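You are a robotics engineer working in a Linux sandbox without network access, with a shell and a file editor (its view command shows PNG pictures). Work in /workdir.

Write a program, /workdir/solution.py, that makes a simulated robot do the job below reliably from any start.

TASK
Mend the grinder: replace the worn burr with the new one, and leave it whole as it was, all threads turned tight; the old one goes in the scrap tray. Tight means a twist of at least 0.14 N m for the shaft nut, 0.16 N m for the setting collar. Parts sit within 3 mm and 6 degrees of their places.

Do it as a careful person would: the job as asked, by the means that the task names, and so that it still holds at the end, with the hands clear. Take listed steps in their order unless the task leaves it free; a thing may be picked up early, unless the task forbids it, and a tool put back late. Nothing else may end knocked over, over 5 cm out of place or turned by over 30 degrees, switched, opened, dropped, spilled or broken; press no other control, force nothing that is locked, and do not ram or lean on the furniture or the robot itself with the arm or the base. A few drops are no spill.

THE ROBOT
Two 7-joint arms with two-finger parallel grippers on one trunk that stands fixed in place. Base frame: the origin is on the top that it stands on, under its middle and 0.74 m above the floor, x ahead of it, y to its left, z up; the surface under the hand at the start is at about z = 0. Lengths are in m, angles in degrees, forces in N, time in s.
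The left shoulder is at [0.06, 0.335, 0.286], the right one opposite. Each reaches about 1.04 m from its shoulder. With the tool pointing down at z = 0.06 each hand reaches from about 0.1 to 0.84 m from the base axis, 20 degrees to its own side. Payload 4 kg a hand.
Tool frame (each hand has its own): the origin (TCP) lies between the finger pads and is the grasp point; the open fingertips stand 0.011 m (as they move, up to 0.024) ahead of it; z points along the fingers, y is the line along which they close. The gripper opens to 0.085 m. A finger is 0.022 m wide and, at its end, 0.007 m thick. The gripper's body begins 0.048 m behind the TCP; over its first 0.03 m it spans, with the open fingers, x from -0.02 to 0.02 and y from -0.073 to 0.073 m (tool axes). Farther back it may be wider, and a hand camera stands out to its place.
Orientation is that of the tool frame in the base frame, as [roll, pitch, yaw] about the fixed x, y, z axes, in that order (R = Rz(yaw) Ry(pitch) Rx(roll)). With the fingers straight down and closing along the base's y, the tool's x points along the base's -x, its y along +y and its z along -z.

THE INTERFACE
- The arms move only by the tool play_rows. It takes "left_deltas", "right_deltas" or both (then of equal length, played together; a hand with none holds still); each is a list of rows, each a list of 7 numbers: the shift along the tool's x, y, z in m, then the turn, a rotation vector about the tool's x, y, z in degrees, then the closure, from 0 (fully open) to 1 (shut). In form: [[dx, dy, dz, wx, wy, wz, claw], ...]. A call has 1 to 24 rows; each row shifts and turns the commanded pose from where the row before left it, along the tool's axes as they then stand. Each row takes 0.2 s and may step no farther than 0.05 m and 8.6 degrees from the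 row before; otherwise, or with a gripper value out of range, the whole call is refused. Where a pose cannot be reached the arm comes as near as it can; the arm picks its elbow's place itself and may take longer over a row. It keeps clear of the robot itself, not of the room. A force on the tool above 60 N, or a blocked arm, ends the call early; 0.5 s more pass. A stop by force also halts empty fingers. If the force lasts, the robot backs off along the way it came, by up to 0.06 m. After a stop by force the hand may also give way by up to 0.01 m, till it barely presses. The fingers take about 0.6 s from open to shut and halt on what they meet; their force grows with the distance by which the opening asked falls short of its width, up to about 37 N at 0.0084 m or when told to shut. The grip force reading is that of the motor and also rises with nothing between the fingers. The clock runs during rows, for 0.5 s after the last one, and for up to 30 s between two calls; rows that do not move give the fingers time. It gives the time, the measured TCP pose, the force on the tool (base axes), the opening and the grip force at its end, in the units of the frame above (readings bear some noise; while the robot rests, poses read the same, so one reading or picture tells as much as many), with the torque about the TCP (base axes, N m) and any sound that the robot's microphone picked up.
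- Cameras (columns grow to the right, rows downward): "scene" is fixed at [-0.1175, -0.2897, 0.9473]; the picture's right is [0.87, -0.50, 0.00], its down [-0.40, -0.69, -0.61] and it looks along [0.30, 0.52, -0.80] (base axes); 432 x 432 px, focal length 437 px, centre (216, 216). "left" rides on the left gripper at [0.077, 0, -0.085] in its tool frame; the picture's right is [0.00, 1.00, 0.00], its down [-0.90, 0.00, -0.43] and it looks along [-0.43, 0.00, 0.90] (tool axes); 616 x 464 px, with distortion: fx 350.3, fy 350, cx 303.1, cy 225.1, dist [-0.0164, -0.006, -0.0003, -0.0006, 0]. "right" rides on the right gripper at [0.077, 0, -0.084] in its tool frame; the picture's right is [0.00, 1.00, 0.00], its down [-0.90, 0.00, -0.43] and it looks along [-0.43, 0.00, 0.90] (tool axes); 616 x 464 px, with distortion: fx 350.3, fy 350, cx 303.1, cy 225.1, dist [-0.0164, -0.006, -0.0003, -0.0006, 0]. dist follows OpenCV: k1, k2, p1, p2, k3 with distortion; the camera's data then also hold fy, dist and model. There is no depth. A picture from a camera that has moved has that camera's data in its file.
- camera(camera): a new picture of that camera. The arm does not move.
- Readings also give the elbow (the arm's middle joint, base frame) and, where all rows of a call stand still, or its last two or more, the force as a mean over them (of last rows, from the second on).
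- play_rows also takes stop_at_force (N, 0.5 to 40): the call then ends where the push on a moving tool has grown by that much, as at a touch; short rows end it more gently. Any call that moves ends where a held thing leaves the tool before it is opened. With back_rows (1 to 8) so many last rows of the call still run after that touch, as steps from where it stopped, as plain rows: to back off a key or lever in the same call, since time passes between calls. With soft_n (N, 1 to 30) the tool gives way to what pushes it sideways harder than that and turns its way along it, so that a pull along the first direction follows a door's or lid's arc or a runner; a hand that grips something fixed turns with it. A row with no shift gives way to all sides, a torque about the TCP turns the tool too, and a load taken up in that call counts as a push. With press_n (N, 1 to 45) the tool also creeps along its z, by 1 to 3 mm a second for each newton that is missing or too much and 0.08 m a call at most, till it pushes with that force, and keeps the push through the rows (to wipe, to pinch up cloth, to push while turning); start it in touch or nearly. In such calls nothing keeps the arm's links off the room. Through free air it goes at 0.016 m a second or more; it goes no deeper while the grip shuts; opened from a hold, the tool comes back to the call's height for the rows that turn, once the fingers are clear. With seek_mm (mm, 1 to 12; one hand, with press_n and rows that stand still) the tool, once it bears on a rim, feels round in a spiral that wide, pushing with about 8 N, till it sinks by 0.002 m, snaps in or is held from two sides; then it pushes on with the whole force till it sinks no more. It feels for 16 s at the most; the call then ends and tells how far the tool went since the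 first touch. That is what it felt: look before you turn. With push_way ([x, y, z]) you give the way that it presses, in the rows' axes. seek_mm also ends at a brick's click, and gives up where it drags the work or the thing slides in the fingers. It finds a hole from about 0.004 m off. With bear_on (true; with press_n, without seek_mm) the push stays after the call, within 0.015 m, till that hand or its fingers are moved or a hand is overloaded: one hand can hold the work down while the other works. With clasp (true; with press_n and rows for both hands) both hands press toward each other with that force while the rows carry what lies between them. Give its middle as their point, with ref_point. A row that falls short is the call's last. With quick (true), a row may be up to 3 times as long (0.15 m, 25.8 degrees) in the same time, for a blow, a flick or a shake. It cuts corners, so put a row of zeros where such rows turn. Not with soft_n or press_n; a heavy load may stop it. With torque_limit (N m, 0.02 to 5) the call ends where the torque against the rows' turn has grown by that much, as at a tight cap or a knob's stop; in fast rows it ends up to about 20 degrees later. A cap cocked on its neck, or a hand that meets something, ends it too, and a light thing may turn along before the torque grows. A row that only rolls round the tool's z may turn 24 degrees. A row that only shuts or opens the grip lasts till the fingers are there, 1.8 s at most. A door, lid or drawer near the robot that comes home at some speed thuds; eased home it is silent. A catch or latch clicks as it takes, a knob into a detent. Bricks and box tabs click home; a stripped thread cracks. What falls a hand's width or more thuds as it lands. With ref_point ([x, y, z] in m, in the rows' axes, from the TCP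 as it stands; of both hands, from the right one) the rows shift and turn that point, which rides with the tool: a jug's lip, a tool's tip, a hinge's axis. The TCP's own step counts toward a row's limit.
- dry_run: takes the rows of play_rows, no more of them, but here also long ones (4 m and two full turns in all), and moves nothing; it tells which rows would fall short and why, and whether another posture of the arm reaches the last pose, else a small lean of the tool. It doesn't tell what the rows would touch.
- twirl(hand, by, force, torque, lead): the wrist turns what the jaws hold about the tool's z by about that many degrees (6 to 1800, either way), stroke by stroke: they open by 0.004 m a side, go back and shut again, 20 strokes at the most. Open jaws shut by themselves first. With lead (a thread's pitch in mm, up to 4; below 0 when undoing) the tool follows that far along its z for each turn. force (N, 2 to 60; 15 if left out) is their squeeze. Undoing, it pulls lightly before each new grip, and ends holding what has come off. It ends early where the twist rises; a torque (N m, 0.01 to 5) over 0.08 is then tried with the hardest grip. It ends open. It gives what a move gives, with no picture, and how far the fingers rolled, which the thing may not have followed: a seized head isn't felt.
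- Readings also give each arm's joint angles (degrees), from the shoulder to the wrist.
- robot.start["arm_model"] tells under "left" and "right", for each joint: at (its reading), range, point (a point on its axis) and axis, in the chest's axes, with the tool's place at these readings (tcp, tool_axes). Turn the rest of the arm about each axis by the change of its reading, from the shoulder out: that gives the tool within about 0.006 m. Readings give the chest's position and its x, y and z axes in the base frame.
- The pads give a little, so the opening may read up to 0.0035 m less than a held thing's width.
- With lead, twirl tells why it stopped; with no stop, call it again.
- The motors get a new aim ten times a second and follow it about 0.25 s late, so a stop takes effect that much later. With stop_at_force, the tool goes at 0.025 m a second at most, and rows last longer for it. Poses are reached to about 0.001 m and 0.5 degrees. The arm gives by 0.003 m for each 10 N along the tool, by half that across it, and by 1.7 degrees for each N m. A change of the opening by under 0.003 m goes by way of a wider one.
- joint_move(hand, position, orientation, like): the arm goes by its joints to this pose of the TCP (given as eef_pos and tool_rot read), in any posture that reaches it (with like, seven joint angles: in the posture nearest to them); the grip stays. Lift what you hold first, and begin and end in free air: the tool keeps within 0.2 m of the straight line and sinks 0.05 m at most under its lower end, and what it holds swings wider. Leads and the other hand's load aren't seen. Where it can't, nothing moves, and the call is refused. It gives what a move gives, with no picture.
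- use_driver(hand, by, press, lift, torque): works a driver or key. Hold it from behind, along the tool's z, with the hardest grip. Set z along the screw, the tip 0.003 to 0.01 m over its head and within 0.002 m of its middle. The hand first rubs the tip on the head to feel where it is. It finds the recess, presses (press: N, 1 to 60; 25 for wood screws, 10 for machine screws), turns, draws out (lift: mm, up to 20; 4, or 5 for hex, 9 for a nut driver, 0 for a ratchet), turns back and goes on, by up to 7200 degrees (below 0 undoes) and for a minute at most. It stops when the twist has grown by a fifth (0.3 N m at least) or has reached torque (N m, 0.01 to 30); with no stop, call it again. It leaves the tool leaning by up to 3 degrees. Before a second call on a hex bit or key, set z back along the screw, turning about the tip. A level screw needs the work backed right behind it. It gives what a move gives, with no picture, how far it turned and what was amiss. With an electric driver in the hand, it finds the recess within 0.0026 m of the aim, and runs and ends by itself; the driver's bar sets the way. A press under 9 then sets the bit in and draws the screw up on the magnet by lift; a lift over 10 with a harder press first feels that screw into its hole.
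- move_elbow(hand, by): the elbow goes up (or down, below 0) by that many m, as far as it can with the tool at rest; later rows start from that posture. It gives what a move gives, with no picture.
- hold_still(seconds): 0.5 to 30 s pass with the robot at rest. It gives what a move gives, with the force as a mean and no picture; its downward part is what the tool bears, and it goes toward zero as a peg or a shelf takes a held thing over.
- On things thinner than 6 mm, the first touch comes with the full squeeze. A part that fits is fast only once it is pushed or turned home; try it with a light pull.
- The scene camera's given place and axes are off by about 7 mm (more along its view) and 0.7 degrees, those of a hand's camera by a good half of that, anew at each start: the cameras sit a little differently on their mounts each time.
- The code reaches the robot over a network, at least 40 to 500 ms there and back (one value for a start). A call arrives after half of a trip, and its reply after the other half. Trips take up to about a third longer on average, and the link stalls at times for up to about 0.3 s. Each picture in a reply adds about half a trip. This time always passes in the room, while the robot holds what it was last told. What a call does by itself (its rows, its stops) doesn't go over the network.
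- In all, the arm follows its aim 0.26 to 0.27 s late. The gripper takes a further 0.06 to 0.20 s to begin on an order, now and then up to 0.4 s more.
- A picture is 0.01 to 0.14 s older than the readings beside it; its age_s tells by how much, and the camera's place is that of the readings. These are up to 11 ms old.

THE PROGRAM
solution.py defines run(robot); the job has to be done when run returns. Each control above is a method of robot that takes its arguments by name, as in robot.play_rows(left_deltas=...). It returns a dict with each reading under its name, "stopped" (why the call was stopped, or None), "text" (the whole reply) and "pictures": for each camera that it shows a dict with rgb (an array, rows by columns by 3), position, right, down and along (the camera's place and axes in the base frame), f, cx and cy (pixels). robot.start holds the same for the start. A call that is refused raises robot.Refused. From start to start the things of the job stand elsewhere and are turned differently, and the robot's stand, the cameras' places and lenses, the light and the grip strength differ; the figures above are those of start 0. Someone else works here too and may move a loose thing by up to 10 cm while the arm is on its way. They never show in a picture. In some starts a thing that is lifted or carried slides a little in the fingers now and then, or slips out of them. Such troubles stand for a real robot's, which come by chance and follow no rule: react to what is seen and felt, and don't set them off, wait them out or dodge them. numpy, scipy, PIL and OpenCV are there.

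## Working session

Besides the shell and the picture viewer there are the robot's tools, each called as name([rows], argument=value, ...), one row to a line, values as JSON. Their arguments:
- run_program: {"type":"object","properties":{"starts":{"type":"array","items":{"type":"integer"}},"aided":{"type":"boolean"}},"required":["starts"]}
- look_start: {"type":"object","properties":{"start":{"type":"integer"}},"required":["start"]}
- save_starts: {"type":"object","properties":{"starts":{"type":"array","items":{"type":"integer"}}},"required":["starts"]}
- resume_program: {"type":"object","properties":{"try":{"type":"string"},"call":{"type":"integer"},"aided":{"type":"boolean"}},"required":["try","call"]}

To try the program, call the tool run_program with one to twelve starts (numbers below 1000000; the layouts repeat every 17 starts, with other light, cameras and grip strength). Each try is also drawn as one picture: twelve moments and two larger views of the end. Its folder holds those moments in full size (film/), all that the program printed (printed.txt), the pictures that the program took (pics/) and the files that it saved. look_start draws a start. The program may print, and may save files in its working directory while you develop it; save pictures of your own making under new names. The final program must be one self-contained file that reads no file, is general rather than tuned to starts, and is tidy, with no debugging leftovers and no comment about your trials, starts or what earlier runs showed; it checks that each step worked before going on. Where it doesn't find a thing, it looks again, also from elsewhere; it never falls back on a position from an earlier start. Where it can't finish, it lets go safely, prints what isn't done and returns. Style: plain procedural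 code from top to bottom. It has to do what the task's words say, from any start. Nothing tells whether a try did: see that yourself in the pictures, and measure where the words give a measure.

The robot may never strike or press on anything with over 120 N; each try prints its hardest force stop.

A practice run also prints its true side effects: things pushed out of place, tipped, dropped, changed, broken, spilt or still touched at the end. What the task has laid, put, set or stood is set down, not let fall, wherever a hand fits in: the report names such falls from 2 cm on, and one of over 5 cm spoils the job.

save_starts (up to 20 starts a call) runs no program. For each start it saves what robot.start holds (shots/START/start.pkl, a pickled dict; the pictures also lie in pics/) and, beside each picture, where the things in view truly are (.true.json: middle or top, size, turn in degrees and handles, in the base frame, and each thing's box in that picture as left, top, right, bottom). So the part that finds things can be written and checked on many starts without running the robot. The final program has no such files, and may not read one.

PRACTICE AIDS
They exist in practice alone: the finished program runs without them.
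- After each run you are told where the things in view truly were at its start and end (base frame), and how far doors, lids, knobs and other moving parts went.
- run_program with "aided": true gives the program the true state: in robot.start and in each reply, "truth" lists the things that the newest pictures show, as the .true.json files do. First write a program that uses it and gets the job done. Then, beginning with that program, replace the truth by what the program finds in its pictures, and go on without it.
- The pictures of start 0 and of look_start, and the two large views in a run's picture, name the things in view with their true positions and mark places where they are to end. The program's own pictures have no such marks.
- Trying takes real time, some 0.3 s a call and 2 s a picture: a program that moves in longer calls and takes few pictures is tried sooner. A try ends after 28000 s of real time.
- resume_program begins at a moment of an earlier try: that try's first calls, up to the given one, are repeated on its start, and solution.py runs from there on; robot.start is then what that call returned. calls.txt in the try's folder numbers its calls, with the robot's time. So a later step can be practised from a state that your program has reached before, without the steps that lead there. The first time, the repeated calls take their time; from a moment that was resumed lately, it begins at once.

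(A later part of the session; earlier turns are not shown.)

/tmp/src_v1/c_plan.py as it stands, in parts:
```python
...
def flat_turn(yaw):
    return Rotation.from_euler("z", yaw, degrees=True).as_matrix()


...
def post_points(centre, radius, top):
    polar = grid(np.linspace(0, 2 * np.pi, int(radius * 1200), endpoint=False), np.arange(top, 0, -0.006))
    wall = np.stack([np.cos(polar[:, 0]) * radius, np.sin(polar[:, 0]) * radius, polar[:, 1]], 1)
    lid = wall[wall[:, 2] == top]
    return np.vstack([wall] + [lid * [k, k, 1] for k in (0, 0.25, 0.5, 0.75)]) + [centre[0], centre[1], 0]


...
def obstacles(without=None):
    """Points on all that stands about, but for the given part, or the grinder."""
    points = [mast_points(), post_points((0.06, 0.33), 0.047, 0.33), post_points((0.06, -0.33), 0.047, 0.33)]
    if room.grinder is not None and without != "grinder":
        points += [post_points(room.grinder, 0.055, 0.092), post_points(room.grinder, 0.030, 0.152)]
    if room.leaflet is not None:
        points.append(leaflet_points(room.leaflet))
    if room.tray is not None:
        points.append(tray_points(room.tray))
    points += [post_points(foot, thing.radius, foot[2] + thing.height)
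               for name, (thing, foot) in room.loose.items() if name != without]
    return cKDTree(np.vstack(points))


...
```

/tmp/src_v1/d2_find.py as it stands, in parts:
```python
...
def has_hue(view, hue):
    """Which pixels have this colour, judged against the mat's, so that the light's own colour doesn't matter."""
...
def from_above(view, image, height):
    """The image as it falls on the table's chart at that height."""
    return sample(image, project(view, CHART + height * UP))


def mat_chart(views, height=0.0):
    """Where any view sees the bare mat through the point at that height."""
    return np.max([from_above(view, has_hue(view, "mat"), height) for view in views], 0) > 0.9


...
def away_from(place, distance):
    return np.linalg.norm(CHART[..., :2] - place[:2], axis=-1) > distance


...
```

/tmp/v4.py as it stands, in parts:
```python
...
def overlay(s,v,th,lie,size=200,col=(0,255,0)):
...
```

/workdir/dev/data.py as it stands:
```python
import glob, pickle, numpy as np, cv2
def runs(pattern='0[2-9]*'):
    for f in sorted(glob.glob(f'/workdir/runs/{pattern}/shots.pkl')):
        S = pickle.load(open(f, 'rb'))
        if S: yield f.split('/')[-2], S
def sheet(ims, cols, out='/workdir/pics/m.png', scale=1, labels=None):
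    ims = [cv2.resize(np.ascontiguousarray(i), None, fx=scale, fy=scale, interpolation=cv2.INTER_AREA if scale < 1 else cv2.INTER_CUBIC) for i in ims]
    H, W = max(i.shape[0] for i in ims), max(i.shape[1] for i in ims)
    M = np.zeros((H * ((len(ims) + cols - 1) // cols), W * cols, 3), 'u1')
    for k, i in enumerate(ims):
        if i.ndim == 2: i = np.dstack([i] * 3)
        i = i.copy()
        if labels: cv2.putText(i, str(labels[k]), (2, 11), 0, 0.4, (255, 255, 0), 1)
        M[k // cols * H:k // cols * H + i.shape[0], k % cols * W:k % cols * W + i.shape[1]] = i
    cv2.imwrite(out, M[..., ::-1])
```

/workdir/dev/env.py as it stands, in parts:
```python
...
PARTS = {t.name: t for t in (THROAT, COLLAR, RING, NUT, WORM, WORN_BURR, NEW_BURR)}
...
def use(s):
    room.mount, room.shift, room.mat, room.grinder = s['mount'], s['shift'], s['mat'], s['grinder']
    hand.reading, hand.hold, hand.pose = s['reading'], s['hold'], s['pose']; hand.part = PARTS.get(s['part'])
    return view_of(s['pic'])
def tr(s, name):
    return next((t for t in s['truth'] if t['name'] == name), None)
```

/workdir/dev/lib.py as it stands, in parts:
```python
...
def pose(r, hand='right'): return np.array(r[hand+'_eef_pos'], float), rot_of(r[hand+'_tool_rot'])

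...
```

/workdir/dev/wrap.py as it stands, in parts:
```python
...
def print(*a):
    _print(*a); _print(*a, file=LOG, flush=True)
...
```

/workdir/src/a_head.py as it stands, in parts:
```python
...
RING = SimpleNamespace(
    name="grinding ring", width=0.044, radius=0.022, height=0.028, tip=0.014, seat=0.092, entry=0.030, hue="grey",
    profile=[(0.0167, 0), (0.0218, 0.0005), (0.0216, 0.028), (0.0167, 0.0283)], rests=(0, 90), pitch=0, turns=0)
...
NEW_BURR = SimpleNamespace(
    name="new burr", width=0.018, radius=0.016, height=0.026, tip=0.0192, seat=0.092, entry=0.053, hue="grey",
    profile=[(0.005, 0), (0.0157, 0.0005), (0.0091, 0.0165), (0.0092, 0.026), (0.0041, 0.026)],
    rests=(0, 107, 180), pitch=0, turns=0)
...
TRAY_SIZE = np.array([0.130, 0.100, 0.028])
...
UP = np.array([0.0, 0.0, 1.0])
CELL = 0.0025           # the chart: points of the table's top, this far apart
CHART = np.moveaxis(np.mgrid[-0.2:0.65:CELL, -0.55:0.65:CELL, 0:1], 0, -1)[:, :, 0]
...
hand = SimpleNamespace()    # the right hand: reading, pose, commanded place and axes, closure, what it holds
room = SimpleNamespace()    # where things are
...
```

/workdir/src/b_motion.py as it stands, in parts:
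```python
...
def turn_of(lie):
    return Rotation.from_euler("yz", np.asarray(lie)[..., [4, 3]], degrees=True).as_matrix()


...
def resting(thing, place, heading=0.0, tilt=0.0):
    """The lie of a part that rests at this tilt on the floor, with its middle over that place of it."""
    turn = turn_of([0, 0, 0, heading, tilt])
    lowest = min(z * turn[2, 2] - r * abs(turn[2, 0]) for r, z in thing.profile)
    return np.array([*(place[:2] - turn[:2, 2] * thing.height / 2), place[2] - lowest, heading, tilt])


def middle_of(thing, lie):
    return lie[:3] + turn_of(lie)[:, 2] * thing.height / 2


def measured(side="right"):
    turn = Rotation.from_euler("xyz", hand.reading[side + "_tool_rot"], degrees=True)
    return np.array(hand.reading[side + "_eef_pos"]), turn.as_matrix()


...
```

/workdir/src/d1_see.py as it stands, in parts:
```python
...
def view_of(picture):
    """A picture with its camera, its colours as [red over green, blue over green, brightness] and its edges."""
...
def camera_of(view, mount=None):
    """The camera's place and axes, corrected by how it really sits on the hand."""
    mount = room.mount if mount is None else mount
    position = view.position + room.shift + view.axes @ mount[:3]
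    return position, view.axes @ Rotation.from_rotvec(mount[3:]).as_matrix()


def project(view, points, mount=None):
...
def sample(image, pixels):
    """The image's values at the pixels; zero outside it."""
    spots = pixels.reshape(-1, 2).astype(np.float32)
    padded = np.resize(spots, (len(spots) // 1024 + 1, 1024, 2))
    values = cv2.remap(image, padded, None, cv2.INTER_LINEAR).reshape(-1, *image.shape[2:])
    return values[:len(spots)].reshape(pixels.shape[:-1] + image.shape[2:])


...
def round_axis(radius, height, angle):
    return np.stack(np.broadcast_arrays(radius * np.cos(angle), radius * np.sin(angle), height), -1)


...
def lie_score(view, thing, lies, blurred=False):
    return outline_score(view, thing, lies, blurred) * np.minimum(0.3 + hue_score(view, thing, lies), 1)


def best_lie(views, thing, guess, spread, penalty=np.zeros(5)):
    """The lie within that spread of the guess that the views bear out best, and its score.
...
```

```bash
cd /workdir && cat >> dev/env.py <<'E'
def truths(S):
    T = {}
    for s in S: T.update({t['name']: t for t in s['truth']})
    return T
def room_from(T):
    L = T.get("grinder leaflet")
    if L:
        yaw = L["yaw"] + 90
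        room.leaflet = np.array([*(np.array(L["centre"]) - flat_turn(yaw) @ [0.0965, 0, 0])[:2], yaw])
    room.tray = np.array([*T['scrap']['top'][:2], T['scrap']['yaw']]); room.wall = room.grinder[0] + 0.38; room.empty = []
    room.loose = {k: (PARTS[k], resting(PARTS[k], np.array(T[k]['centre']) * [1, 1, 0])) for k in PARTS if k in T and 0 < T[k]['centre'][2] < 0.05}
E
python3 - <<'E'
p='/workdir/src/c_plan.py'; s=open(p).read()
s=s.replace('''    points += [post_points(foot, thing.radius, foot[2] + thing.height)
               for name, (thing, foot) in room.loose.items() if name != without]
''','''    points += [lie[:3] + post_points((0, 0), thing.radius, thing.height) @ turn_of(lie).T
               for name, (thing, lie) in room.loose.items() if name != without]
''')
open(p,'w').write(s)
E
cat > /tmp/v5.py <<'E'
exec(open('/workdir/dev/env.py').read())
def mean_within(chart, inner, outer):
    span = np.arange(-round(outer / CELL), round(outer / CELL) + 1) * CELL
    distance = np.hypot(span, span[:, None])
    ring = ((distance >= inner) & (distance <= outer)).astype(np.float32)
    return cv2.filter2D(chart, -1, ring / ring.sum())
def spots(thing, views):
    chart, bare = 0, False
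    for view in views:
        colour = from_above(view, has_hue(view, thing.hue), thing.height)
        mat = from_above(view, has_hue(view, "mat"), thing.height)
        standing_out = mean_within(colour, 0, thing.radius) - mean_within(colour, thing.radius + 0.008, thing.radius + 0.016)
        chart = np.maximum(chart, standing_out) 
        bare = bare | (mean_within(mat, 0, thing.radius) > 0.85)
    taken = cKDTree(obstacles(thing.name).data[:, :2]).query(CHART[..., :2], distance_upper_bound=0.01)[0] < 0.008
    chart = chart * ~bare * ~taken * (mean_within(mat_chart(views).astype(np.float32), 0, 0.06) > 0.15)
    out = []
    for _ in range(6):
        if chart.max() < 0.15: break
        place = CHART.reshape(-1, 3)[chart.argmax()]; out.append((place, chart.max())); chart *= away_from(place, thing.radius + 0.015)
    return out
def far(th,V,p,rests):
    return max(max(best_lie([v],th,resting(th,p,0,r),[0.01,0.01,0,180*(0<r<180),0])[1] for r in rests) for v in V)
if __name__=='__main__':
  for n,S in runs('034*'):
    L=[s for s in S if s['tag'].endswith('look_round/look') and s['n']>100]
    if not L: continue
    V=[use(s) for s in L]; T=truths(S); room_from(T)
    for name,th in PARTS.items():
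        t=T.get(name)
        if not t or not 0<t['centre'][2]<0.05: continue
        c=np.array(t['centre'])
        o=spots(th,V)
        print(n[-3:],name,t['tilt'],c[:2],[(('*%d'%(np.linalg.norm(p[:2]-c[:2])*1e3) if np.linalg.norm(p[:2]-c[:2])<0.03 else '(%.2f %.2f)'%tuple(p[:2]))+' %.2f'%s) for p,s in o])
  for n,S in list(runs('03[134]*')):
    L=[s for s in S if 'survey' in s['tag']]; nxt=next(s for s in S if 'calibrate' in s['tag']); use(nxt); V=[view_of(s['pic']) for s in L]
    T=truths(L); room_from(T); room.loose={}
    if 'new burr' not in T: continue
    c=np.array(T['new burr']['centre']); o=spots(NEW_BURR,V); r=[]
    for p,s in o:
        r.append(('*%d'%(np.linalg.norm(p[:2]-c[:2])*1e3) if np.linalg.norm(p[:2]-c[:2])<0.03 else '(%.2f %.2f)'%tuple(p[:2]))+' %.2f/%.2f'%(s,far(NEW_BURR,V,p,[0])))
    print(n,len(V),r)
E
python3 /tmp/v5.py
```

```text
300 bean throat 0 [0.194 0.067] ['*1 0.98', '(0.55 -0.03) 0.72', '(-0.06 -0.10) 0.64', '(0.36 0.14) 0.56', '(-0.07 -0.29) 0.55', '(0.29 0.15) 0.54']
300 setting collar 0 [ 0.393 -0.112] ['*4 0.73']
300 grinding ring 0 [ 0.456 -0.03 ] ['(-0.06 -0.10) 0.72', '(0.55 -0.03) 0.71', '(0.36 0.14) 0.60', '(0.37 -0.42) 0.53', '(0.19 0.29) 0.53', '(0.55 -0.29) 0.53']
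300 shaft nut 0 [ 0.454 -0.084] ['*1 0.90', '(0.12 -0.05) 0.87', '(0.53 0.35) 0.73', '(0.11 -0.08) 0.58', '(0.21 -0.14) 0.58', '(0.12 -0.12) 0.58']
300 feed worm 90 [ 0.422 -0.006] ['*1 0.97', '(0.01 -0.30) 0.68', '(-0.06 -0.08) 0.64', '(0.55 -0.05) 0.62', '(0.11 0.26) 0.61', '(0.12 0.18) 0.59']
300 worn burr 0 [ 0.276 -0.036] ['*7 0.65', '(0.19 -0.15) 0.65', '(0.12 -0.11) 0.57', '(0.11 -0.06) 0.54', '(0.13 -0.15) 0.50', '(0.17 -0.03) 0.38']
300 new burr 107 [0.084 0.003] ['*8 0.88', '(-0.05 -0.09) 0.71', '(0.38 0.14) 0.65', '(0.33 0.15) 0.60', '(0.55 -0.04) 0.57', '(0.38 -0.41) 0.55']
301 bean throat 0 [ 0.352 -0.098] ['(-0.06 -0.09) 0.70', '*17 0.68', '(0.55 -0.04) 0.68', '(-0.06 -0.30) 0.59', '(0.19 0.17) 0.59', '(0.15 0.17) 0.52']
301 setting collar 0 [0.107 0.122] ['*15 0.86', '(0.15 0.13) 0.19']
301 grinding ring 180 [0.113 0.037] ['(-0.06 -0.08) 0.69', '(0.20 0.17) 0.58', '(0.56 -0.04) 0.57', '(-0.06 -0.30) 0.56', '*0 0.55', '(0.55 -0.08) 0.52']
301 new burr 107 [ 0.375 -0.042] ['(0.18 0.11) 0.81', '(0.06 0.28) 0.64', '(-0.06 -0.08) 0.60', '(0.01 -0.31) 0.59', '*0 0.59', '(0.54 -0.05) 0.57']
305 bean throat 180 [ 0.353 -0.107] ['(-0.06 -0.08) 0.70', '(0.56 -0.04) 0.58', '(0.19 0.17) 0.54', '(-0.02 0.05) 0.51', '(0.07 -0.42) 0.51', '(0.38 -0.42) 0.50']
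305 grinding ring 0 [ 0.25  -0.021] ['(-0.06 -0.08) 0.66', '*6 0.57', '(0.36 0.50) 0.57', '(0.20 0.17) 0.56', '(0.55 -0.05) 0.56', '(0.01 -0.31) 0.54']
305 shaft nut 180 [ 0.421 -0.288] ['*1 0.89', '(0.20 -0.02) 0.70', '(0.12 -0.06) 0.70', '(0.20 -0.07) 0.60', '(0.19 -0.13) 0.57', '(0.13 -0.01) 0.56']
305 feed worm 90 [0.24  0.008] ['*0 0.86', '(0.37 0.54) 0.68', '(0.13 0.17) 0.61', '(0.55 -0.06) 0.61', '(0.11 0.27) 0.59', '(0.21 0.17) 0.58']
305 worn burr 107 [0.161 0.145] ['*5 0.77', '(0.14 -0.11) 0.74', '(0.17 -0.12) 0.70', '(0.20 -0.02) 0.51', '(0.12 -0.02) 0.39', '(0.11 -0.11) 0.39']
305 new burr 0 [ 0.349 -0.104] ['(0.07 0.28) 0.65', '(0.36 0.51) 0.62', '(-0.01 -0.31) 0.59', '(0.14 0.16) 0.59', '(0.54 -0.05) 0.57', '(-0.06 -0.07) 0.55']
031_start109 5 ['(0.07 0.28) 0.72/0.06', '*11 0.68/0.48', '(0.02 0.29) 0.65/0.08', '(-0.15 -0.07) 0.61/0.12', '(-0.15 -0.29) 0.61/0.10', '(-0.15 0.15) 0.61/0.10']
031_start110 5 ['*11 0.69/0.36', '(-0.15 -0.08) 0.62/0.14', '(0.24 -0.06) 0.61/0.05', '(-0.06 0.52) 0.61/0.07', '(-0.15 -0.31) 0.61/0.10', '(-0.15 -0.13) 0.61/0.10']
031_start132 5 ['(-0.11 -0.16) 0.70/0.10', '*12 0.66/0.42', '(-0.09 -0.31) 0.65/0.10', '(0.05 0.27) 0.64/0.12', '(-0.10 -0.20) 0.61/0.08', '(-0.11 -0.27) 0.61/0.15']
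031_start202 5 ['(0.06 0.28) 0.66/0.10', '(-0.06 -0.08) 0.65/0.10', '(0.01 -0.31) 0.61/0.11', '*7 0.57/0.33', '(0.54 -0.05) 0.57/0.03', '(0.11 0.26) 0.56/0.11']
031_start203 5 ['(-0.05 -0.08) 0.72/0.09', '*14 0.68/0.20', '(0.06 0.27) 0.63/0.08', '(0.01 -0.31) 0.59/0.11', '(0.03 0.28) 0.59/0.12', '(0.54 -0.05) 0.57/0.03']
031_start204 5 ['(-0.06 -0.08) 0.71/0.09', '*7 0.61/0.40', '(0.06 0.27) 0.57/0.06', '(0.54 -0.05) 0.57/0.02', '(0.14 0.17) 0.56/0.20', '(0.01 -0.31) 0.56/0.10']
033_start109 5 ['(0.07 0.28) 0.73/0.07', '*8 0.68/0.47', '(0.02 0.29) 0.66/0.09', '(-0.07 0.54) 0.62/0.12', '(-0.15 -0.08) 0.61/0.12', '(-0.15 -0.14) 0.61/0.08']
033_start203 5 ['(-0.05 -0.08) 0.73/0.12', '*17 0.70/0.11', '(0.01 -0.30) 0.58/0.10', '(0.07 0.27) 0.56/0.07', '(0.54 -0.04) 0.56/0.03', '(0.55 -0.08) 0.55/0.05']
034_start300 5 ['(-0.06 -0.08) 0.73/0.09', '(0.55 -0.04) 0.57/0.03', '*11 0.55/0.28', '(0.55 -0.30) 0.55/0.05', '(0.55 -0.08) 0.55/0.05', '(0.14 0.17) 0.55/0.21']
034_start301 5 ['(0.07 0.28) 0.67/0.08', '(0.00 -0.31) 0.60/0.07', '*14 0.60/0.37', '(-0.06 -0.07) 0.58/0.09', '(0.55 -0.05) 0.57/0.03', '(0.20 0.16) 0.57/0.21']
034_start302 5 ['*11 0.74/0.49', '(-0.10 -0.16) 0.70/0.13', '(-0.12 0.05) 0.65/0.10', '(-0.01 -0.31) 0.59/0.14', '(0.05 0.26) 0.58/0.13', '(-0.10 -0.20) 0.57/0.15']
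034_start303 5 ['(0.06 0.28) 0.66/0.09', '(-0.06 -0.07) 0.63/0.12', '(0.10 0.23) 0.61/0.13', '(0.00 -0.31) 0.60/0.10', '(0.54 -0.05) 0.57/0.05', '*8 0.56/0.46']
034_start304 5 ['(0.07 0.27) 0.65/0.10', '(-0.06 -0.08) 0.65/0.09', '*10 0.65/0.34', '(0.55 -0.04) 0.57/0.02', '(0.38 -0.42) 0.55/0.11', '(0.21 0.17) 0.55/0.19']
034_start305 5 ['*12 0.72/0.33', '(0.07 0.27) 0.67/0.09', '(0.54 -0.05) 0.58/0.03', '(-0.01 -0.31) 0.57/0.12', '(0.20 0.17) 0.56/0.18', '(0.14 0.16) 0.55/0.17']
034_start306 5 ['(0.07 0.27) 0.65/0.05', '(-0.06 -0.08) 0.65/0.10', '*12 0.63/0.41', '(0.54 -0.05) 0.57/0.03', '(0.20 0.16) 0.56/0.26', '(0.14 0.17) 0.55/0.17']
034_start307 5 ['*12 0.70/0.43', '(0.07 0.27) 0.63/0.07', '(-0.06 -0.08) 0.61/0.10', '(0.54 -0.05) 0.58/0.04', '(0.14 0.16) 0.56/0.16', '(0.39 -0.41) 0.54/0.07']
```

```bash
cd /workdir && cat > /tmp/v6.py <<'E'
exec(open('/workdir/dev/env.py').read())
import time
def mean_within(chart, inner, outer):
    span = np.arange(-round(outer / CELL), round(outer / CELL) + 1) * CELL
    distance = np.hypot(span, span[:, None])
    ring = ((distance >= inner) & (distance <= outer)).astype(np.float32)
    return cv2.filter2D(chart, -1, ring / ring.sum())
def spots(thing, views, tilts):
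    likely, bare = False, False
    for view in views:
        colour, mat = (from_above(view, has_hue(view, hue), thing.height) for hue in (thing.hue, "mat"))
        around = thing.radius + 0.008, thing.radius + 0.016
        likely |= mean_within(colour, 0, thing.radius) - mean_within(colour, *around) > 0.25
        bare |= mean_within(mat, 0, thing.radius) > 0.8
    taken = cKDTree(obstacles(thing.name).data[:, :2]).query(CHART[..., :2], distance_upper_bound=0.01)[0] < 0.008
    places = CHART[likely & ~bare & ~taken & (mean_within(mat_chart(views).astype(np.float32), 0, 0.06) > 0.15)]
    shapes = np.array([resting(thing, np.zeros(3), heading, tilt) for tilt in tilts for heading in (range(0, 360, 30) if 0 < tilt < 180 else [0])])
    lies = (np.pad(places, ((0, 0), (0, 2)))[:, None] + shapes).reshape(-1, 5)
    sc = np.array([lie_score(view, thing, lies, True) for view in views])
    total = np.sort(sc, 0)[-3:].mean(0)
    out = []; mids = np.repeat(places, len(shapes), 0)
    for _ in range(5):
        k = total.argmax()
        if total[k] < 0.05: break
        out.append((mids[k], total[k], lies[k, 4])); total = total * (np.linalg.norm(mids - mids[k], axis=1) > thing.radius + 0.01)
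    return out, len(places)
def fmt(o,c): return [(('*%d'%(np.linalg.norm(p[:2]-c[:2])*1e3) if np.linalg.norm(p[:2]-c[:2])<0.03 else '(%.2f %.2f)'%tuple(p[:2]))+' %.2f %d'%(s,t)) for p,s,t in o[:4]]
if __name__=='__main__':
  for n,S in runs('034*'):
    L=[s for s in S if s['tag'].endswith('look_round/look') and s['n']>100]
    if not L: continue
    V=[use(s) for s in L]; T=truths(S); room_from(T)
    for name,th in PARTS.items():
        t=T.get(name)
        if not t or not 0<t['centre'][2]<0.05: continue
        c=np.array(t['centre']); t0=time.time()
        o,k=spots(th,V,th.rests)
        print(n[-3:],name,t['tilt'],k,round(time.time()-t0),fmt(o,c),flush=True)
  for n,S in list(runs('03[14]*')):
    L=[s for s in S if 'survey' in s['tag']]; nxt=next(s for s in S if 'calibrate' in s['tag']); use(nxt); V=[view_of(s['pic']) for s in L]
    T=truths(L); room_from(T); room.loose={}
    if 'new burr' not in T: continue
    c=np.array(T['new burr']['centre']); o,k=spots(NEW_BURR,V,[0])
    print(n,k,fmt(o,c))
E
timeout 570 python3 /tmp/v6.py; nproc
```

```text
300 bean throat 0 7216 106 ['*2 0.80 0', '(0.04 -0.04) 0.33 60', '(0.17 0.17) 0.32 60', '(0.21 0.19) 0.31 90']
300 setting collar 0 197 1 ['*0 0.77 0']
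300 grinding ring 0 6863 21 ['*1 0.48 0', '(0.21 0.18) 0.37 90', '(0.05 0.39) 0.30 90', '(0.05 0.42) 0.26 90']
300 shaft nut 0 748 2 ['*1 0.40 0', '(0.15 -0.15) 0.40 90', '(0.11 -0.05) 0.38 90', '(0.12 -0.09) 0.37 90']
300 feed worm 90 6499 18 ['(0.05 0.40) 0.34 90', '(0.21 0.18) 0.34 90', '(0.04 0.41) 0.33 90', '(0.04 0.43) 0.32 90']
300 worn burr 0 605 3 ['*1 0.58 0', '(0.12 -0.05) 0.36 107', '(0.19 -0.04) 0.25 107', '(0.13 -0.15) 0.25 107']
300 new burr 107 7397 34 ['*9 0.43 180', '(0.21 0.18) 0.35 107', '(0.12 0.18) 0.24 107', '(-0.07 -0.28) 0.20 107']
301 bean throat 0 7247 105 ['*17 0.82 0', '(0.10 -0.30) 0.39 60', '(0.21 0.18) 0.35 90', '(0.15 0.29) 0.32 0']
301 setting collar 0 414 2 ['*0 1.06 0', '(0.13 0.08) 0.12 90']
301 grinding ring 180 7270 21 ['*0 0.85 0', '(0.21 0.18) 0.39 90', '(0.01 0.34) 0.31 90', '(0.07 0.39) 0.29 90']
301 new burr 107 7569 36 ['(0.17 0.12) 0.46 0', '(0.21 0.18) 0.35 107', '*1 0.28 107', '(0.12 0.18) 0.24 107']
305 bean throat 180 6758 101 ['(0.10 -0.30) 0.36 60', '(0.21 0.18) 0.35 90', '(0.04 -0.04) 0.34 60', '(0.16 0.29) 0.30 60']
305 grinding ring 0 7061 22 ['*1 0.79 0', '(0.21 0.18) 0.38 90', '(0.01 0.35) 0.28 90', '(0.04 0.40) 0.27 90']
305 shaft nut 180 738 2 ['(0.18 -0.13) 0.45 90', '(0.12 -0.11) 0.44 90', '*1 0.40 0', '(0.16 -0.12) 0.40 90']
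305 feed worm 90 6586 19 ['(0.21 -0.09) 0.37 90', '(0.05 0.39) 0.35 90', '*2 0.35 90', '(0.00 0.35) 0.35 90']
305 worn burr 107 673 3 ['*5 0.34 180', '(0.11 -0.11) 0.33 107', '(0.13 -0.01) 0.31 107', '(0.18 -0.12) 0.27 180']
305 new burr 0 7119 33 ['(0.20 0.18) 0.35 107', '(0.13 0.17) 0.26 107', '(0.56 -0.06) 0.26 107', '(0.22 -0.04) 0.24 107']
031_start109 10478 ['*1 0.36 0', '(0.11 0.08) 0.15 0', '(-0.17 0.07) 0.11 0', '(0.02 0.08) 0.10 0']
031_start110 8666 ['*1 0.29 0', '(0.11 0.18) 0.14 0', '(-0.17 -0.39) 0.11 0', '(-0.19 0.05) 0.11 0']
031_start132 8043 ['*0 0.37 0', '(0.16 0.18) 0.17 0', '(0.08 0.18) 0.12 0', '(0.04 0.28) 0.11 0']
031_start202 6424 ['*2 0.27 0', '(0.21 0.18) 0.20 0', '(0.13 0.17) 0.12 0', '(-0.02 0.05) 0.11 0']
031_start203 6133 ['*1 0.37 0', '(0.21 0.18) 0.21 0', '(0.13 0.17) 0.14 0', '(-0.07 -0.16) 0.11 0']
031_start204 6589 ['*0 0.29 0', '(0.20 0.18) 0.19 0', '(0.13 0.17) 0.13 0', '(-0.09 -0.29) 0.09 0']
034_start300 6392 ['*2 0.45 0', '(0.21 0.18) 0.21 0', '(0.13 0.18) 0.12 0', '(-0.07 -0.31) 0.10 0']
034_start301 6590 ['*0 0.32 0', '(0.21 0.18) 0.23 0', '(0.13 0.17) 0.11 0', '(-0.07 -0.16) 0.10 0']
034_start302 7091 ['*3 0.41 0', '(0.16 0.18) 0.17 0', '(0.08 0.18) 0.14 0', '(0.27 -0.07) 0.11 0']
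034_start303 6406 ['*1 0.39 0', '(0.21 0.13) 0.20 0', '(-0.05 0.23) 0.10 0', '(0.21 0.23) 0.09 0']
034_start304 7269 ['*0 0.30 0', '(0.21 0.18) 0.21 0', '(0.13 0.18) 0.12 0', '(0.24 -0.09) 0.11 0']
034_start305 6477 ['*1 0.32 0', '(0.21 0.18) 0.20 0', '(0.13 0.17) 0.14 0', '(-0.07 -0.32) 0.09 0']
034_start306 6612 ['*0 0.36 0', '(0.21 0.18) 0.22 0', '(0.12 0.18) 0.17 0', '(-0.07 -0.31) 0.12 0']
034_start307 5939 ['*0 0.48 0', '(0.21 0.17) 0.22 0', '(-0.07 -0.31) 0.11 0', '(0.13 0.17) 0.11 0']
2
```

```bash
cd /workdir && python3 - <<'E'
s=open('/tmp/v6.py').read()
s=s.replace("(mean_within(mat_chart(views).astype(np.float32), 0, 0.06) > 0.15)]","room.floor]")
s=s.replace("def fmt(","""def floor_of(views):
    mat = cv2.medianBlur(mat_chart(views).astype(np.uint8), 7)
    disc = cv2.getStructuringElement(cv2.MORPH_ELLIPSE, (19, 19))
    mat = cv2.morphologyEx(mat, cv2.MORPH_CLOSE, disc)
    inside = (np.abs((CHART[..., :2] - room.tray[:2]) @ flat_turn(room.tray[2])[:2, :2]) < TRAY_SIZE[:2] / 2 - 0.01).all(-1)
    return (cv2.distanceTransform(mat, cv2.DIST_L2, 5) * CELL > 0.008) | inside
def fmt(""")
s=s.replace("room_from(T)\n","room_from(T); room.floor=floor_of([view_of(s['pic']) for s in S if 'survey' in s['tag']])\n")
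s=s.replace("room.loose={}\n","room.loose={}; room.floor=floor_of(V)\n")
open('/tmp/v6.py','w').write(s)
E
timeout 570 python3 /tmp/v6.py
```

```text
300 bean throat 0 1343 17 ['*2 0.80 0', '(0.04 -0.04) 0.33 60', '(0.29 0.15) 0.30 60', '(0.10 -0.30) 0.29 60']
300 setting collar 0 197 1 ['*0 0.77 0']
300 grinding ring 0 996 3 ['*1 0.48 0', '(0.07 0.41) 0.28 90', '(-0.04 0.12) 0.21 90', '(-0.02 0.55) 0.20 90']
300 shaft nut 0 665 2 ['*1 0.40 0', '(0.11 -0.05) 0.38 90', '(0.12 -0.09) 0.37 90', '(0.16 -0.15) 0.37 90']
300 feed worm 90 270 1 ['*4 0.26 0', '(0.02 0.58) 0.23 90', '(0.22 0.18) 0.21 90', '(-0.01 0.59) 0.17 90']
300 worn burr 0 504 2 ['*1 0.58 0', '(0.12 -0.05) 0.36 107', '(0.19 -0.04) 0.25 107', '(0.13 -0.15) 0.25 107']
300 new burr 107 1128 5 ['*9 0.43 180', '(0.21 0.17) 0.18 107', '(-0.03 0.56) 0.15 107', '(0.04 0.28) 0.14 107']
301 bean throat 0 1298 17 ['*17 0.82 0', '(0.10 -0.30) 0.39 60', '(0.04 -0.04) 0.31 60', '(0.30 0.05) 0.27 60']
301 setting collar 0 414 2 ['*0 1.06 0', '(0.13 0.08) 0.12 90']
301 grinding ring 180 1188 4 ['*0 0.85 0', '(0.09 -0.29) 0.29 90', '(0.07 0.41) 0.29 90', '(-0.04 0.30) 0.24 90']
301 new burr 107 1476 6 ['(0.17 0.12) 0.46 0', '*1 0.28 107', '(0.12 0.17) 0.22 107', '(0.21 0.17) 0.21 107']
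305 bean throat 180 1062 13 ['(0.10 -0.30) 0.36 60', '(0.04 -0.04) 0.34 60', '(0.33 0.06) 0.28 60', '(0.06 0.41) 0.26 90']
305 grinding ring 0 1218 3 ['*1 0.79 0', '(0.10 -0.30) 0.27 90', '(0.07 0.41) 0.27 90', '(0.21 0.17) 0.22 90']
305 shaft nut 180 671 2 ['(0.18 -0.13) 0.45 90', '(0.12 -0.11) 0.44 90', '*1 0.40 0', '(0.16 -0.12) 0.39 90']
305 feed worm 90 233 1 ['*2 0.35 90', '(0.21 0.28) 0.28 90', '(0.21 0.17) 0.23 90', '(0.01 0.59) 0.20 90']
305 worn burr 107 584 2 ['*5 0.34 180', '(0.11 -0.11) 0.33 107', '(0.13 -0.01) 0.31 107', '(0.18 -0.12) 0.27 180']
305 new burr 0 1121 5 ['(0.21 0.17) 0.26 107', '(0.22 -0.04) 0.24 107', '(0.11 -0.30) 0.18 180', '(0.17 0.16) 0.18 107']
031_start109 2976 ['*1 0.36 0', '(0.11 0.07) 0.11 0', '(-0.06 0.53) 0.09 0', '(-0.02 0.05) 0.08 0']
031_start110 2350 ['*1 0.29 0', '(0.11 0.17) 0.14 0', '(0.00 0.25) 0.09 0', '(-0.06 0.55) 0.08 0']
031_start132 2069 ['*0 0.37 0', '(0.16 0.17) 0.12 0', '(0.04 0.28) 0.11 0', '(-0.06 0.55) 0.08 0']
031_start202 1327 ['*2 0.27 0', '(0.21 0.17) 0.18 0', '(-0.02 0.06) 0.10 0', '(0.24 -0.09) 0.08 0']
031_start203 1140 ['*1 0.37 0', '(0.21 0.17) 0.15 0', '(-0.04 0.16) 0.09 0', '(-0.02 0.06) 0.08 0']
031_start204 1311 ['*0 0.29 0', '(0.21 0.17) 0.16 0', '(-0.05 -0.29) 0.08 0', '(0.20 0.28) 0.07 0']
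034_start300 1146 ['*2 0.45 0', '(0.21 0.17) 0.16 0', '(-0.05 -0.29) 0.08 0', '(-0.04 0.12) 0.08 0']
034_start301 1294 ['*0 0.32 0', '(0.21 0.17) 0.17 0', '(-0.04 -0.32) 0.10 0', '(-0.02 0.05) 0.09 0']
034_start302 1772 ['*3 0.41 0', '(0.16 0.17) 0.12 0', '(0.27 -0.07) 0.10 0', '(0.04 0.27) 0.10 0']
034_start303 1158 ['*1 0.39 0', '(0.21 0.12) 0.13 0', '(0.21 0.23) 0.09 0', '(-0.05 0.25) 0.09 0']
034_start304 1606 ['*0 0.30 0', '(0.21 0.17) 0.14 0', '(-0.05 -0.29) 0.09 0', '(0.24 -0.09) 0.08 0']
034_start305 1501 ['*1 0.32 0', '(0.21 0.17) 0.15 0', '(-0.04 0.35) 0.08 0', '(-0.05 -0.32) 0.08 0']
034_start306 1262 ['*0 0.36 0', '(0.21 0.17) 0.17 0', '(-0.05 -0.29) 0.10 0', '(0.21 0.28) 0.09 0']
034_start307 1363 ['*0 0.48 0', '(0.21 0.17) 0.15 0', '(0.21 0.28) 0.10 0', '(-0.03 0.33) 0.09 0']
```

```bash
cd /workdir && cat > /tmp/v7.py <<'E'
exec(open('/workdir/dev/env.py').read())
ims=[];lab=[];D=[]
for n,S in list(runs('034*'))+list(runs('031*')):
    for s in S:
        t=tr(s,'grinding ring')
        if not t or s['part'] or not 0<t['centre'][2]<0.02 or t.get('tilt') not in (0,180): continue
        v=use(s); c=np.array(t['centre']); eye=camera_of(v)[0]; d=np.linalg.norm(eye-c); p=project(v,c)
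        if d>0.26 or not(60<p[0]<550 and 50<p[1]<400): continue
        lie,sc=best_lie([v],RING,resting(RING,c*[1,1,0]),[0.003,0.003,0,0,0])
        if sc<0.45: continue
        D.append((n,t['tilt'],d,v,lie,room.mount,room.shift))
        az=np.arctan2(*(eye-c)[[1,0]])
        A=az+np.arange(360)*np.pi/180; Z=np.linspace(0.030,0.010,40)[:,None]; R=0.0137+(Z-0.012)/0.016*0.003
        im=sample(v.colour[...,2].copy(),project(v,lie[:3]+round_axis(R,Z,A)))
        im=im-cv2.GaussianBlur(im,(0,0),sigmaX=8,sigmaY=0.1)
        ims.append(cv2.resize(np.clip(128+im*1200,0,255).astype('u1'),None,fx=1.4,fy=1.6)); lab.append(f'{n[-3:]} {t["tilt"]} d{d:.2f}')
pickle.dump(D,open('/tmp/rings.pkl','wb'))
sheet(ims[:45],3,labels=lab); print(len(ims))
E
python3 /tmp/v7.py
```

```text
33
```

View /workdir/pics/m.png

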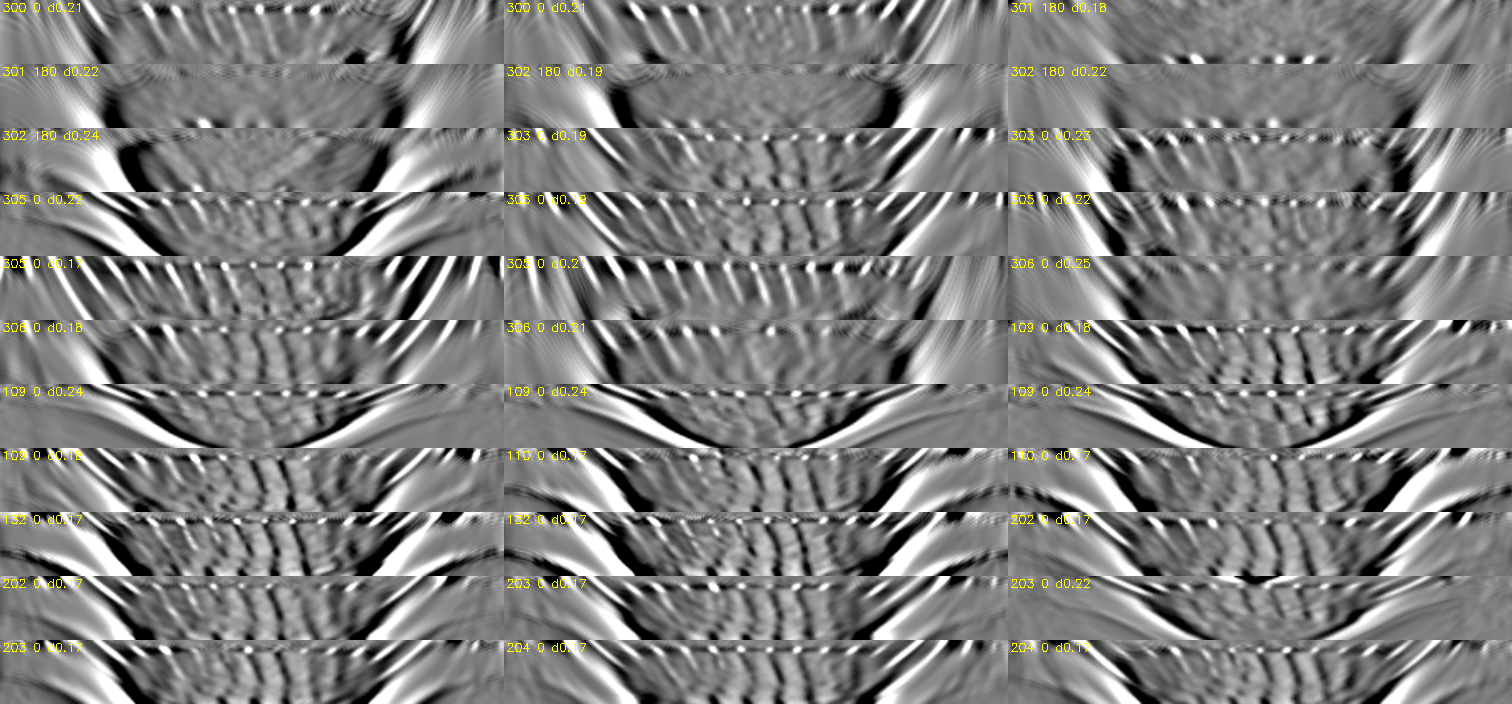

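```bash
cd /workdir && cat > /tmp/v8.py <<'E'
exec(open('/workdir/dev/env.py').read())
D=pickle.load(open('/tmp/rings.pkl','rb'))
for n,tilt,d,v,lie,room.mount,room.shift in D:
    eye=camera_of(v)[0]-lie[:3]; az=np.arctan2(-eye[1],-eye[0])
    A=np.radians(np.arange(-60,61,2.)); Z=np.linspace(0.0275,0.021,14)[:,None]; R=0.0137+(Z-0.012)/0.016*0.003
    im=sample(v.colour[...,2].copy(),project(v,lie[:3]+round_axis(R,Z,az+A)))
    im=im-cv2.GaussianBlur(im,(0,0),sigmaX=5,sigmaY=0.1)
    w=np.hanning(len(A)); amp=lambda k: np.sqrt(np.mean(np.abs((im*w)@np.exp(1j*k*A))**2))/w.sum()*1000
    print(n[-3:],tilt,round(d,2),[round(float(amp(k)),1) for k in (9,12,15,18,21,24,27,30,36)], round(amp(18)/np.mean([amp(11),amp(26)]),1))
E
python3 /tmp/v8.py
```

```text
300 0 0.21 [3.1, 6.0, 13.0, 22.8, 14.7, 4.3, 2.8, 2.5, 13.4] 5.0
300 0 0.21 [3.3, 3.8, 4.8, 12.5, 5.3, 4.1, 2.7, 2.3, 9.4] 4.3
301 180 0.18 [3.6, 1.3, 2.0, 2.1, 1.6, 1.4, 1.1, 0.9, 0.8] 1.6
301 180 0.22 [2.7, 4.6, 4.0, 3.1, 2.3, 2.0, 1.0, 2.3, 2.0] 1.2
302 180 0.19 [1.0, 1.5, 2.3, 3.1, 1.8, 1.4, 1.2, 1.2, 1.1] 2.3
302 180 0.22 [3.8, 4.0, 2.2, 1.6, 1.2, 1.2, 1.2, 1.1, 0.9] 0.6
302 180 0.24 [3.3, 3.5, 2.5, 2.4, 3.0, 2.6, 1.8, 1.6, 1.3] 0.8
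303 0 0.19 [4.6, 5.0, 12.2, 18.5, 12.5, 5.3, 3.0, 2.1, 9.1] 4.8
303 0 0.23 [4.0, 4.5, 9.1, 16.3, 10.0, 3.8, 4.3, 5.6, 10.4] 3.9
305 0 0.22 [6.4, 4.0, 6.5, 15.2, 10.7, 3.3, 4.5, 3.5, 9.1] 3.7
305 0 0.19 [4.0, 4.5, 10.5, 17.9, 11.5, 3.5, 3.2, 4.2, 12.1] 4.5
305 0 0.22 [8.4, 6.6, 8.2, 17.2, 11.3, 5.5, 3.6, 4.2, 10.0] 3.1
305 0 0.17 [3.6, 9.8, 15.4, 19.2, 12.5, 7.4, 4.4, 7.2, 12.6] 3.0
305 0 0.21 [5.2, 3.7, 14.5, 30.5, 12.1, 5.6, 3.9, 1.6, 17.9] 7.6
306 0 0.25 [5.5, 4.5, 5.9, 11.3, 8.1, 3.3, 3.2, 2.2, 3.5] 2.9
306 0 0.18 [4.6, 5.6, 10.9, 17.2, 9.6, 5.2, 4.1, 4.5, 7.1] 3.5
306 0 0.21 [8.6, 9.3, 5.5, 16.4, 9.2, 8.0, 9.1, 6.2, 7.9] 1.8
109 0 0.18 [4.9, 6.0, 9.9, 20.8, 14.1, 5.3, 4.7, 5.9, 11.8] 4.2
109 0 0.24 [9.4, 6.5, 7.9, 19.6, 10.0, 2.8, 3.0, 4.4, 8.2] 3.8
109 0 0.24 [11.0, 8.8, 11.5, 21.7, 11.4, 6.3, 6.0, 3.3, 9.7] 2.6
109 0 0.24 [8.6, 8.4, 13.8, 24.3, 16.9, 5.3, 3.2, 5.4, 11.7] 4.0
109 0 0.18 [2.8, 6.2, 18.0, 21.2, 15.8, 6.5, 3.8, 3.8, 9.7] 7.2
110 0 0.17 [2.4, 5.0, 14.7, 21.8, 14.4, 6.6, 3.6, 4.1, 8.5] 6.1
110 0 0.17 [3.0, 4.6, 11.6, 16.9, 13.5, 5.8, 2.4, 2.9, 7.5] 5.3
132 0 0.17 [4.5, 6.9, 13.8, 23.0, 18.2, 7.0, 6.1, 5.9, 12.8] 4.1
132 0 0.17 [3.3, 5.9, 11.9, 19.0, 16.1, 7.5, 3.2, 3.3, 12.2] 4.5
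202 0 0.17 [5.8, 4.7, 12.1, 18.0, 15.3, 7.0, 5.4, 4.8, 7.4] 3.7
202 0 0.17 [4.7, 2.3, 10.5, 18.5, 15.6, 6.5, 2.9, 2.3, 8.2] 5.8
203 0 0.17 [4.6, 9.0, 10.2, 25.4, 17.3, 7.6, 4.1, 6.8, 11.1] 4.3
203 0 0.22 [5.5, 5.2, 10.9, 17.4, 10.5, 3.0, 3.5, 2.8, 6.5] 3.9
203 0 0.17 [8.4, 8.1, 12.7, 19.1, 16.8, 10.3, 8.5, 6.3, 9.1] 2.2
204 0 0.17 [3.3, 2.9, 12.3, 23.6, 15.1, 6.1, 2.1, 3.6, 11.7] 7.5
204 0 0.17 [5.5, 4.0, 12.1, 20.2, 16.3, 7.0, 3.9, 4.1, 10.0] 4.7
```

```bash
cd /workdir && cat > /tmp/v9.py <<'E'
exec(open('/tmp/v4.py').read().split("if __name__")[0])
import collections
H=collections.defaultdict(list); ims=[]; lab=[]
for n,S in list(runs('030*'))+list(runs('031*')):
    for s in S:
        if 'mount' not in s: continue
        th=PARTS.get(s['watch']); t=tr(s,s['watch'])
        if not th: continue
        v=use(s)
        if 'find_part' in s['tag'] and t and np.linalg.norm(np.array(t['centre'][:2])-s['pose'][:2])<0.04:
            c=np.array(t['centre']); g=resting(th,c-th.height/2*UP+[0.004,0.003,0]); lie,sc=best_lie([v],th,g,[0.012,0.012,0,0,0])
            f=best_lie([v],th,g+[0.02,0,0,0,0]+np.array([th.radius,0,0,0,0])*0,[0.008,0.012,0,0,0])[1]
            H['hover',th.name].append((sc,np.linalg.norm(lie[:2]-c[:2])*1e3,f))
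        if 'hold_has_kept' in s['tag'] and t and s['part']:
            place,axes=measured(); g=np.array([*(place+axes@hand.hold[0]),hand.pose[3],hand.pose[4]-hand.hold[1]])
            lie,sc=best_lie([v],th,g,[0.006,0.0006,0.014,0,24],np.array([4,0,4,0,0.004]))
            s0=best_lie([v],th,g,[0.001,0.0006,0.001,0,1])[1]
            R=flat_turn(hand.pose[3]); c=np.array(t['centre'])
            true=(c-middle_of(th,g))@R*1e3; est=(middle_of(th,lie)-middle_of(th,g))@R*1e3
            H['hold',th.name].append((sc,np.linalg.norm(est-true),abs(est-true)[0]))
            if np.linalg.norm(true)>2.5 or np.linalg.norm(est-true)>2 or abs(lie[4])>3 or t['tilt']>2:
                print(n[-3:],s['n'],th.name,'true',np.round(true,1),t['tilt'],'est',np.round(est,1),round(lie[4]),'score %.2f at rest %.2f'%(sc,s0)); ims.append(overlay(s,v,th,lie)); lab.append(f'{n[-3:]} {s["n"]}')
for k in sorted(H):
    a=np.array(H[k]); print(k,len(a),'min',a.min(0).round(2),'med',np.median(a,0).round(2),'max',a.max(0).round(2))
sheet(ims[:40],8,labels=lab)
E
python3 /tmp/v9.py
```

```text
109 177 feed worm true [0.  0.3 1.3] 0 est [-1.3  0.1 -0.2] 0 score 0.35 at rest 0.35
110 109 setting collar true [ 1.6 -0.3 -7.8] 1 est [ 1.6  0.1 -6.6] 1 score 0.44 at rest 0.07
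110 239 feed worm true [0.9 0.3 2.6] 1 est [-1.3  0.2  1.8] 0 score 0.38 at rest 0.20
110 456 setting collar true [ 2.3  0.3 -5.3] 0 est [ 2.1 -0.1 -5. ] 1 score 0.45 at rest 0.10
110 460 setting collar true [ 1.6 -0.   0.3] 3 est [1.  0.2 1.5] -1 score 0.48 at rest 0.44
110 478 setting collar true [ 3.4  0.2 -6.7] 1 est [ 3.5  0.2 -5.4] 3 score 0.43 at rest 0.04
110 482 setting collar true [  4.5   1.1 -10.4] 2 est [  3.6   0.6 -10.1] 4 score 0.36 at rest 0.06
132 96 setting collar true [-3.   0.3  1.4] 0 est [-2.3  0.3  3.1] 0 score 0.37 at rest 0.15
132 202 shaft nut true [-0.2 -0.3  0. ] 180 est [0.1 0.1 1.1] -2 score 0.49 at rest 0.49
132 301 shaft nut true [-0.1  0.1  1.2] 180 est [-0.6  0.   1.7] 0 score 0.44 at rest 0.43
132 393 setting collar true [ 3.7  0.4 -3.4] 1 est [ 4.4  0.2 -2.5] 3 score 0.44 at rest 0.08
132 396 setting collar true [ 3.3 -0.  -3.7] 1 est [ 3.7  0.6 -2. ] 3 score 0.43 at rest 0.11
202 177 feed worm true [-0.7  0.1 -0.4] 0 est [-2.4 -0.  -1.6] 0 score 0.39 at rest 0.37
202 236 feed worm true [0.6 0.1 3.2] 0 est [-0.8 -0.2  1.7] 0 score 0.31 at rest 0.29
202 257 shaft nut true [-1.2 -0.2  0.2] 0 est [-2.7  0.2 -1.5] -2 score 0.49 at rest 0.45
203 154 shaft nut true [-1.9 -0.4 -0. ] 0 est [-3.7  0.2 -2.3] -2 score 0.59 at rest 0.54
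203 170 feed worm true [ 0.3 -0.3 -0.2] 0 est [-1.4  0.4 -1.5] 0 score 0.37 at rest 0.37
203 187 worn burr true [-0.6  0.1 -0.6] 0 est [-2.   0.1 -2.2] 1 score 0.52 at rest 0.51
203 226 feed worm true [-0.1  0.1  0.1] 0 est [-2.3  0.2 -2. ] 0 score 0.31 at rest 0.29
203 245 shaft nut true [ 0.4  0.5 -0. ] 0 est [-1.6  0.4 -2.1] -2 score 0.48 at rest 0.46
('hold', 'bean throat') 12 min [0.31 0.4  0.09] med [0.4  1.18 0.5 ] max [0.45 1.92 1.28]
('hold', 'feed worm') 10 min [0.27 1.58 1.31] med [0.34 2.07 1.57] max [0.39 3.04 2.2 ]
('hold', 'grinding ring') 12 min [0.37 0.09 0.01] med [0.49 1.15 0.58] max [0.6  1.98 1.39]
('hold', 'new burr') 5 min [0.37 0.64 0.18] med [0.38 0.86 0.81] max [0.39 1.28 1.18]
('hold', 'setting collar') 18 min [0.36 0.5  0.  ] med [0.43 1.07 0.36] max [0.48 1.95 0.88]
('hold', 'shaft nut') 12 min [0.44 0.41 0.26] med [0.5  1.29 0.88] max [0.59 2.95 2.06]
('hold', 'worn burr') 5 min [0.47 0.67 0.39] med [0.51 1.47 0.78] max [0.52 2.09 1.41]
('hover', 'bean throat') 12 min [0.41 0.33 0.07] med [0.5  0.75 0.12] max [0.53 1.89 0.15]
('hover', 'feed worm') 11 min [0.37 0.19 0.01] med [0.41 0.78 0.03] max [0.44 1.12 0.07]
('hover', 'grinding ring') 12 min [0.55 0.14 0.02] med [0.6  0.51 0.07] max [0.63 0.89 0.11]
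('hover', 'new burr') 6 min [0.38 0.02 0.04] med [0.41 0.33 0.09] max [0.47 0.76 0.13]
('hover', 'setting collar') 18 min [0.53 0.17 0.03] med [0.57 0.61 0.08] max [0.61 1.34 0.18]
('hover', 'shaft nut') 11 min [0.52 0.05 0.01] med [0.69 0.53 0.02] max [0.72 1.19 0.05]
('hover', 'worn burr') 5 min [0.48 0.51 0.08] med [0.49 0.53 0.11] max [0.51 0.78 0.18]
```

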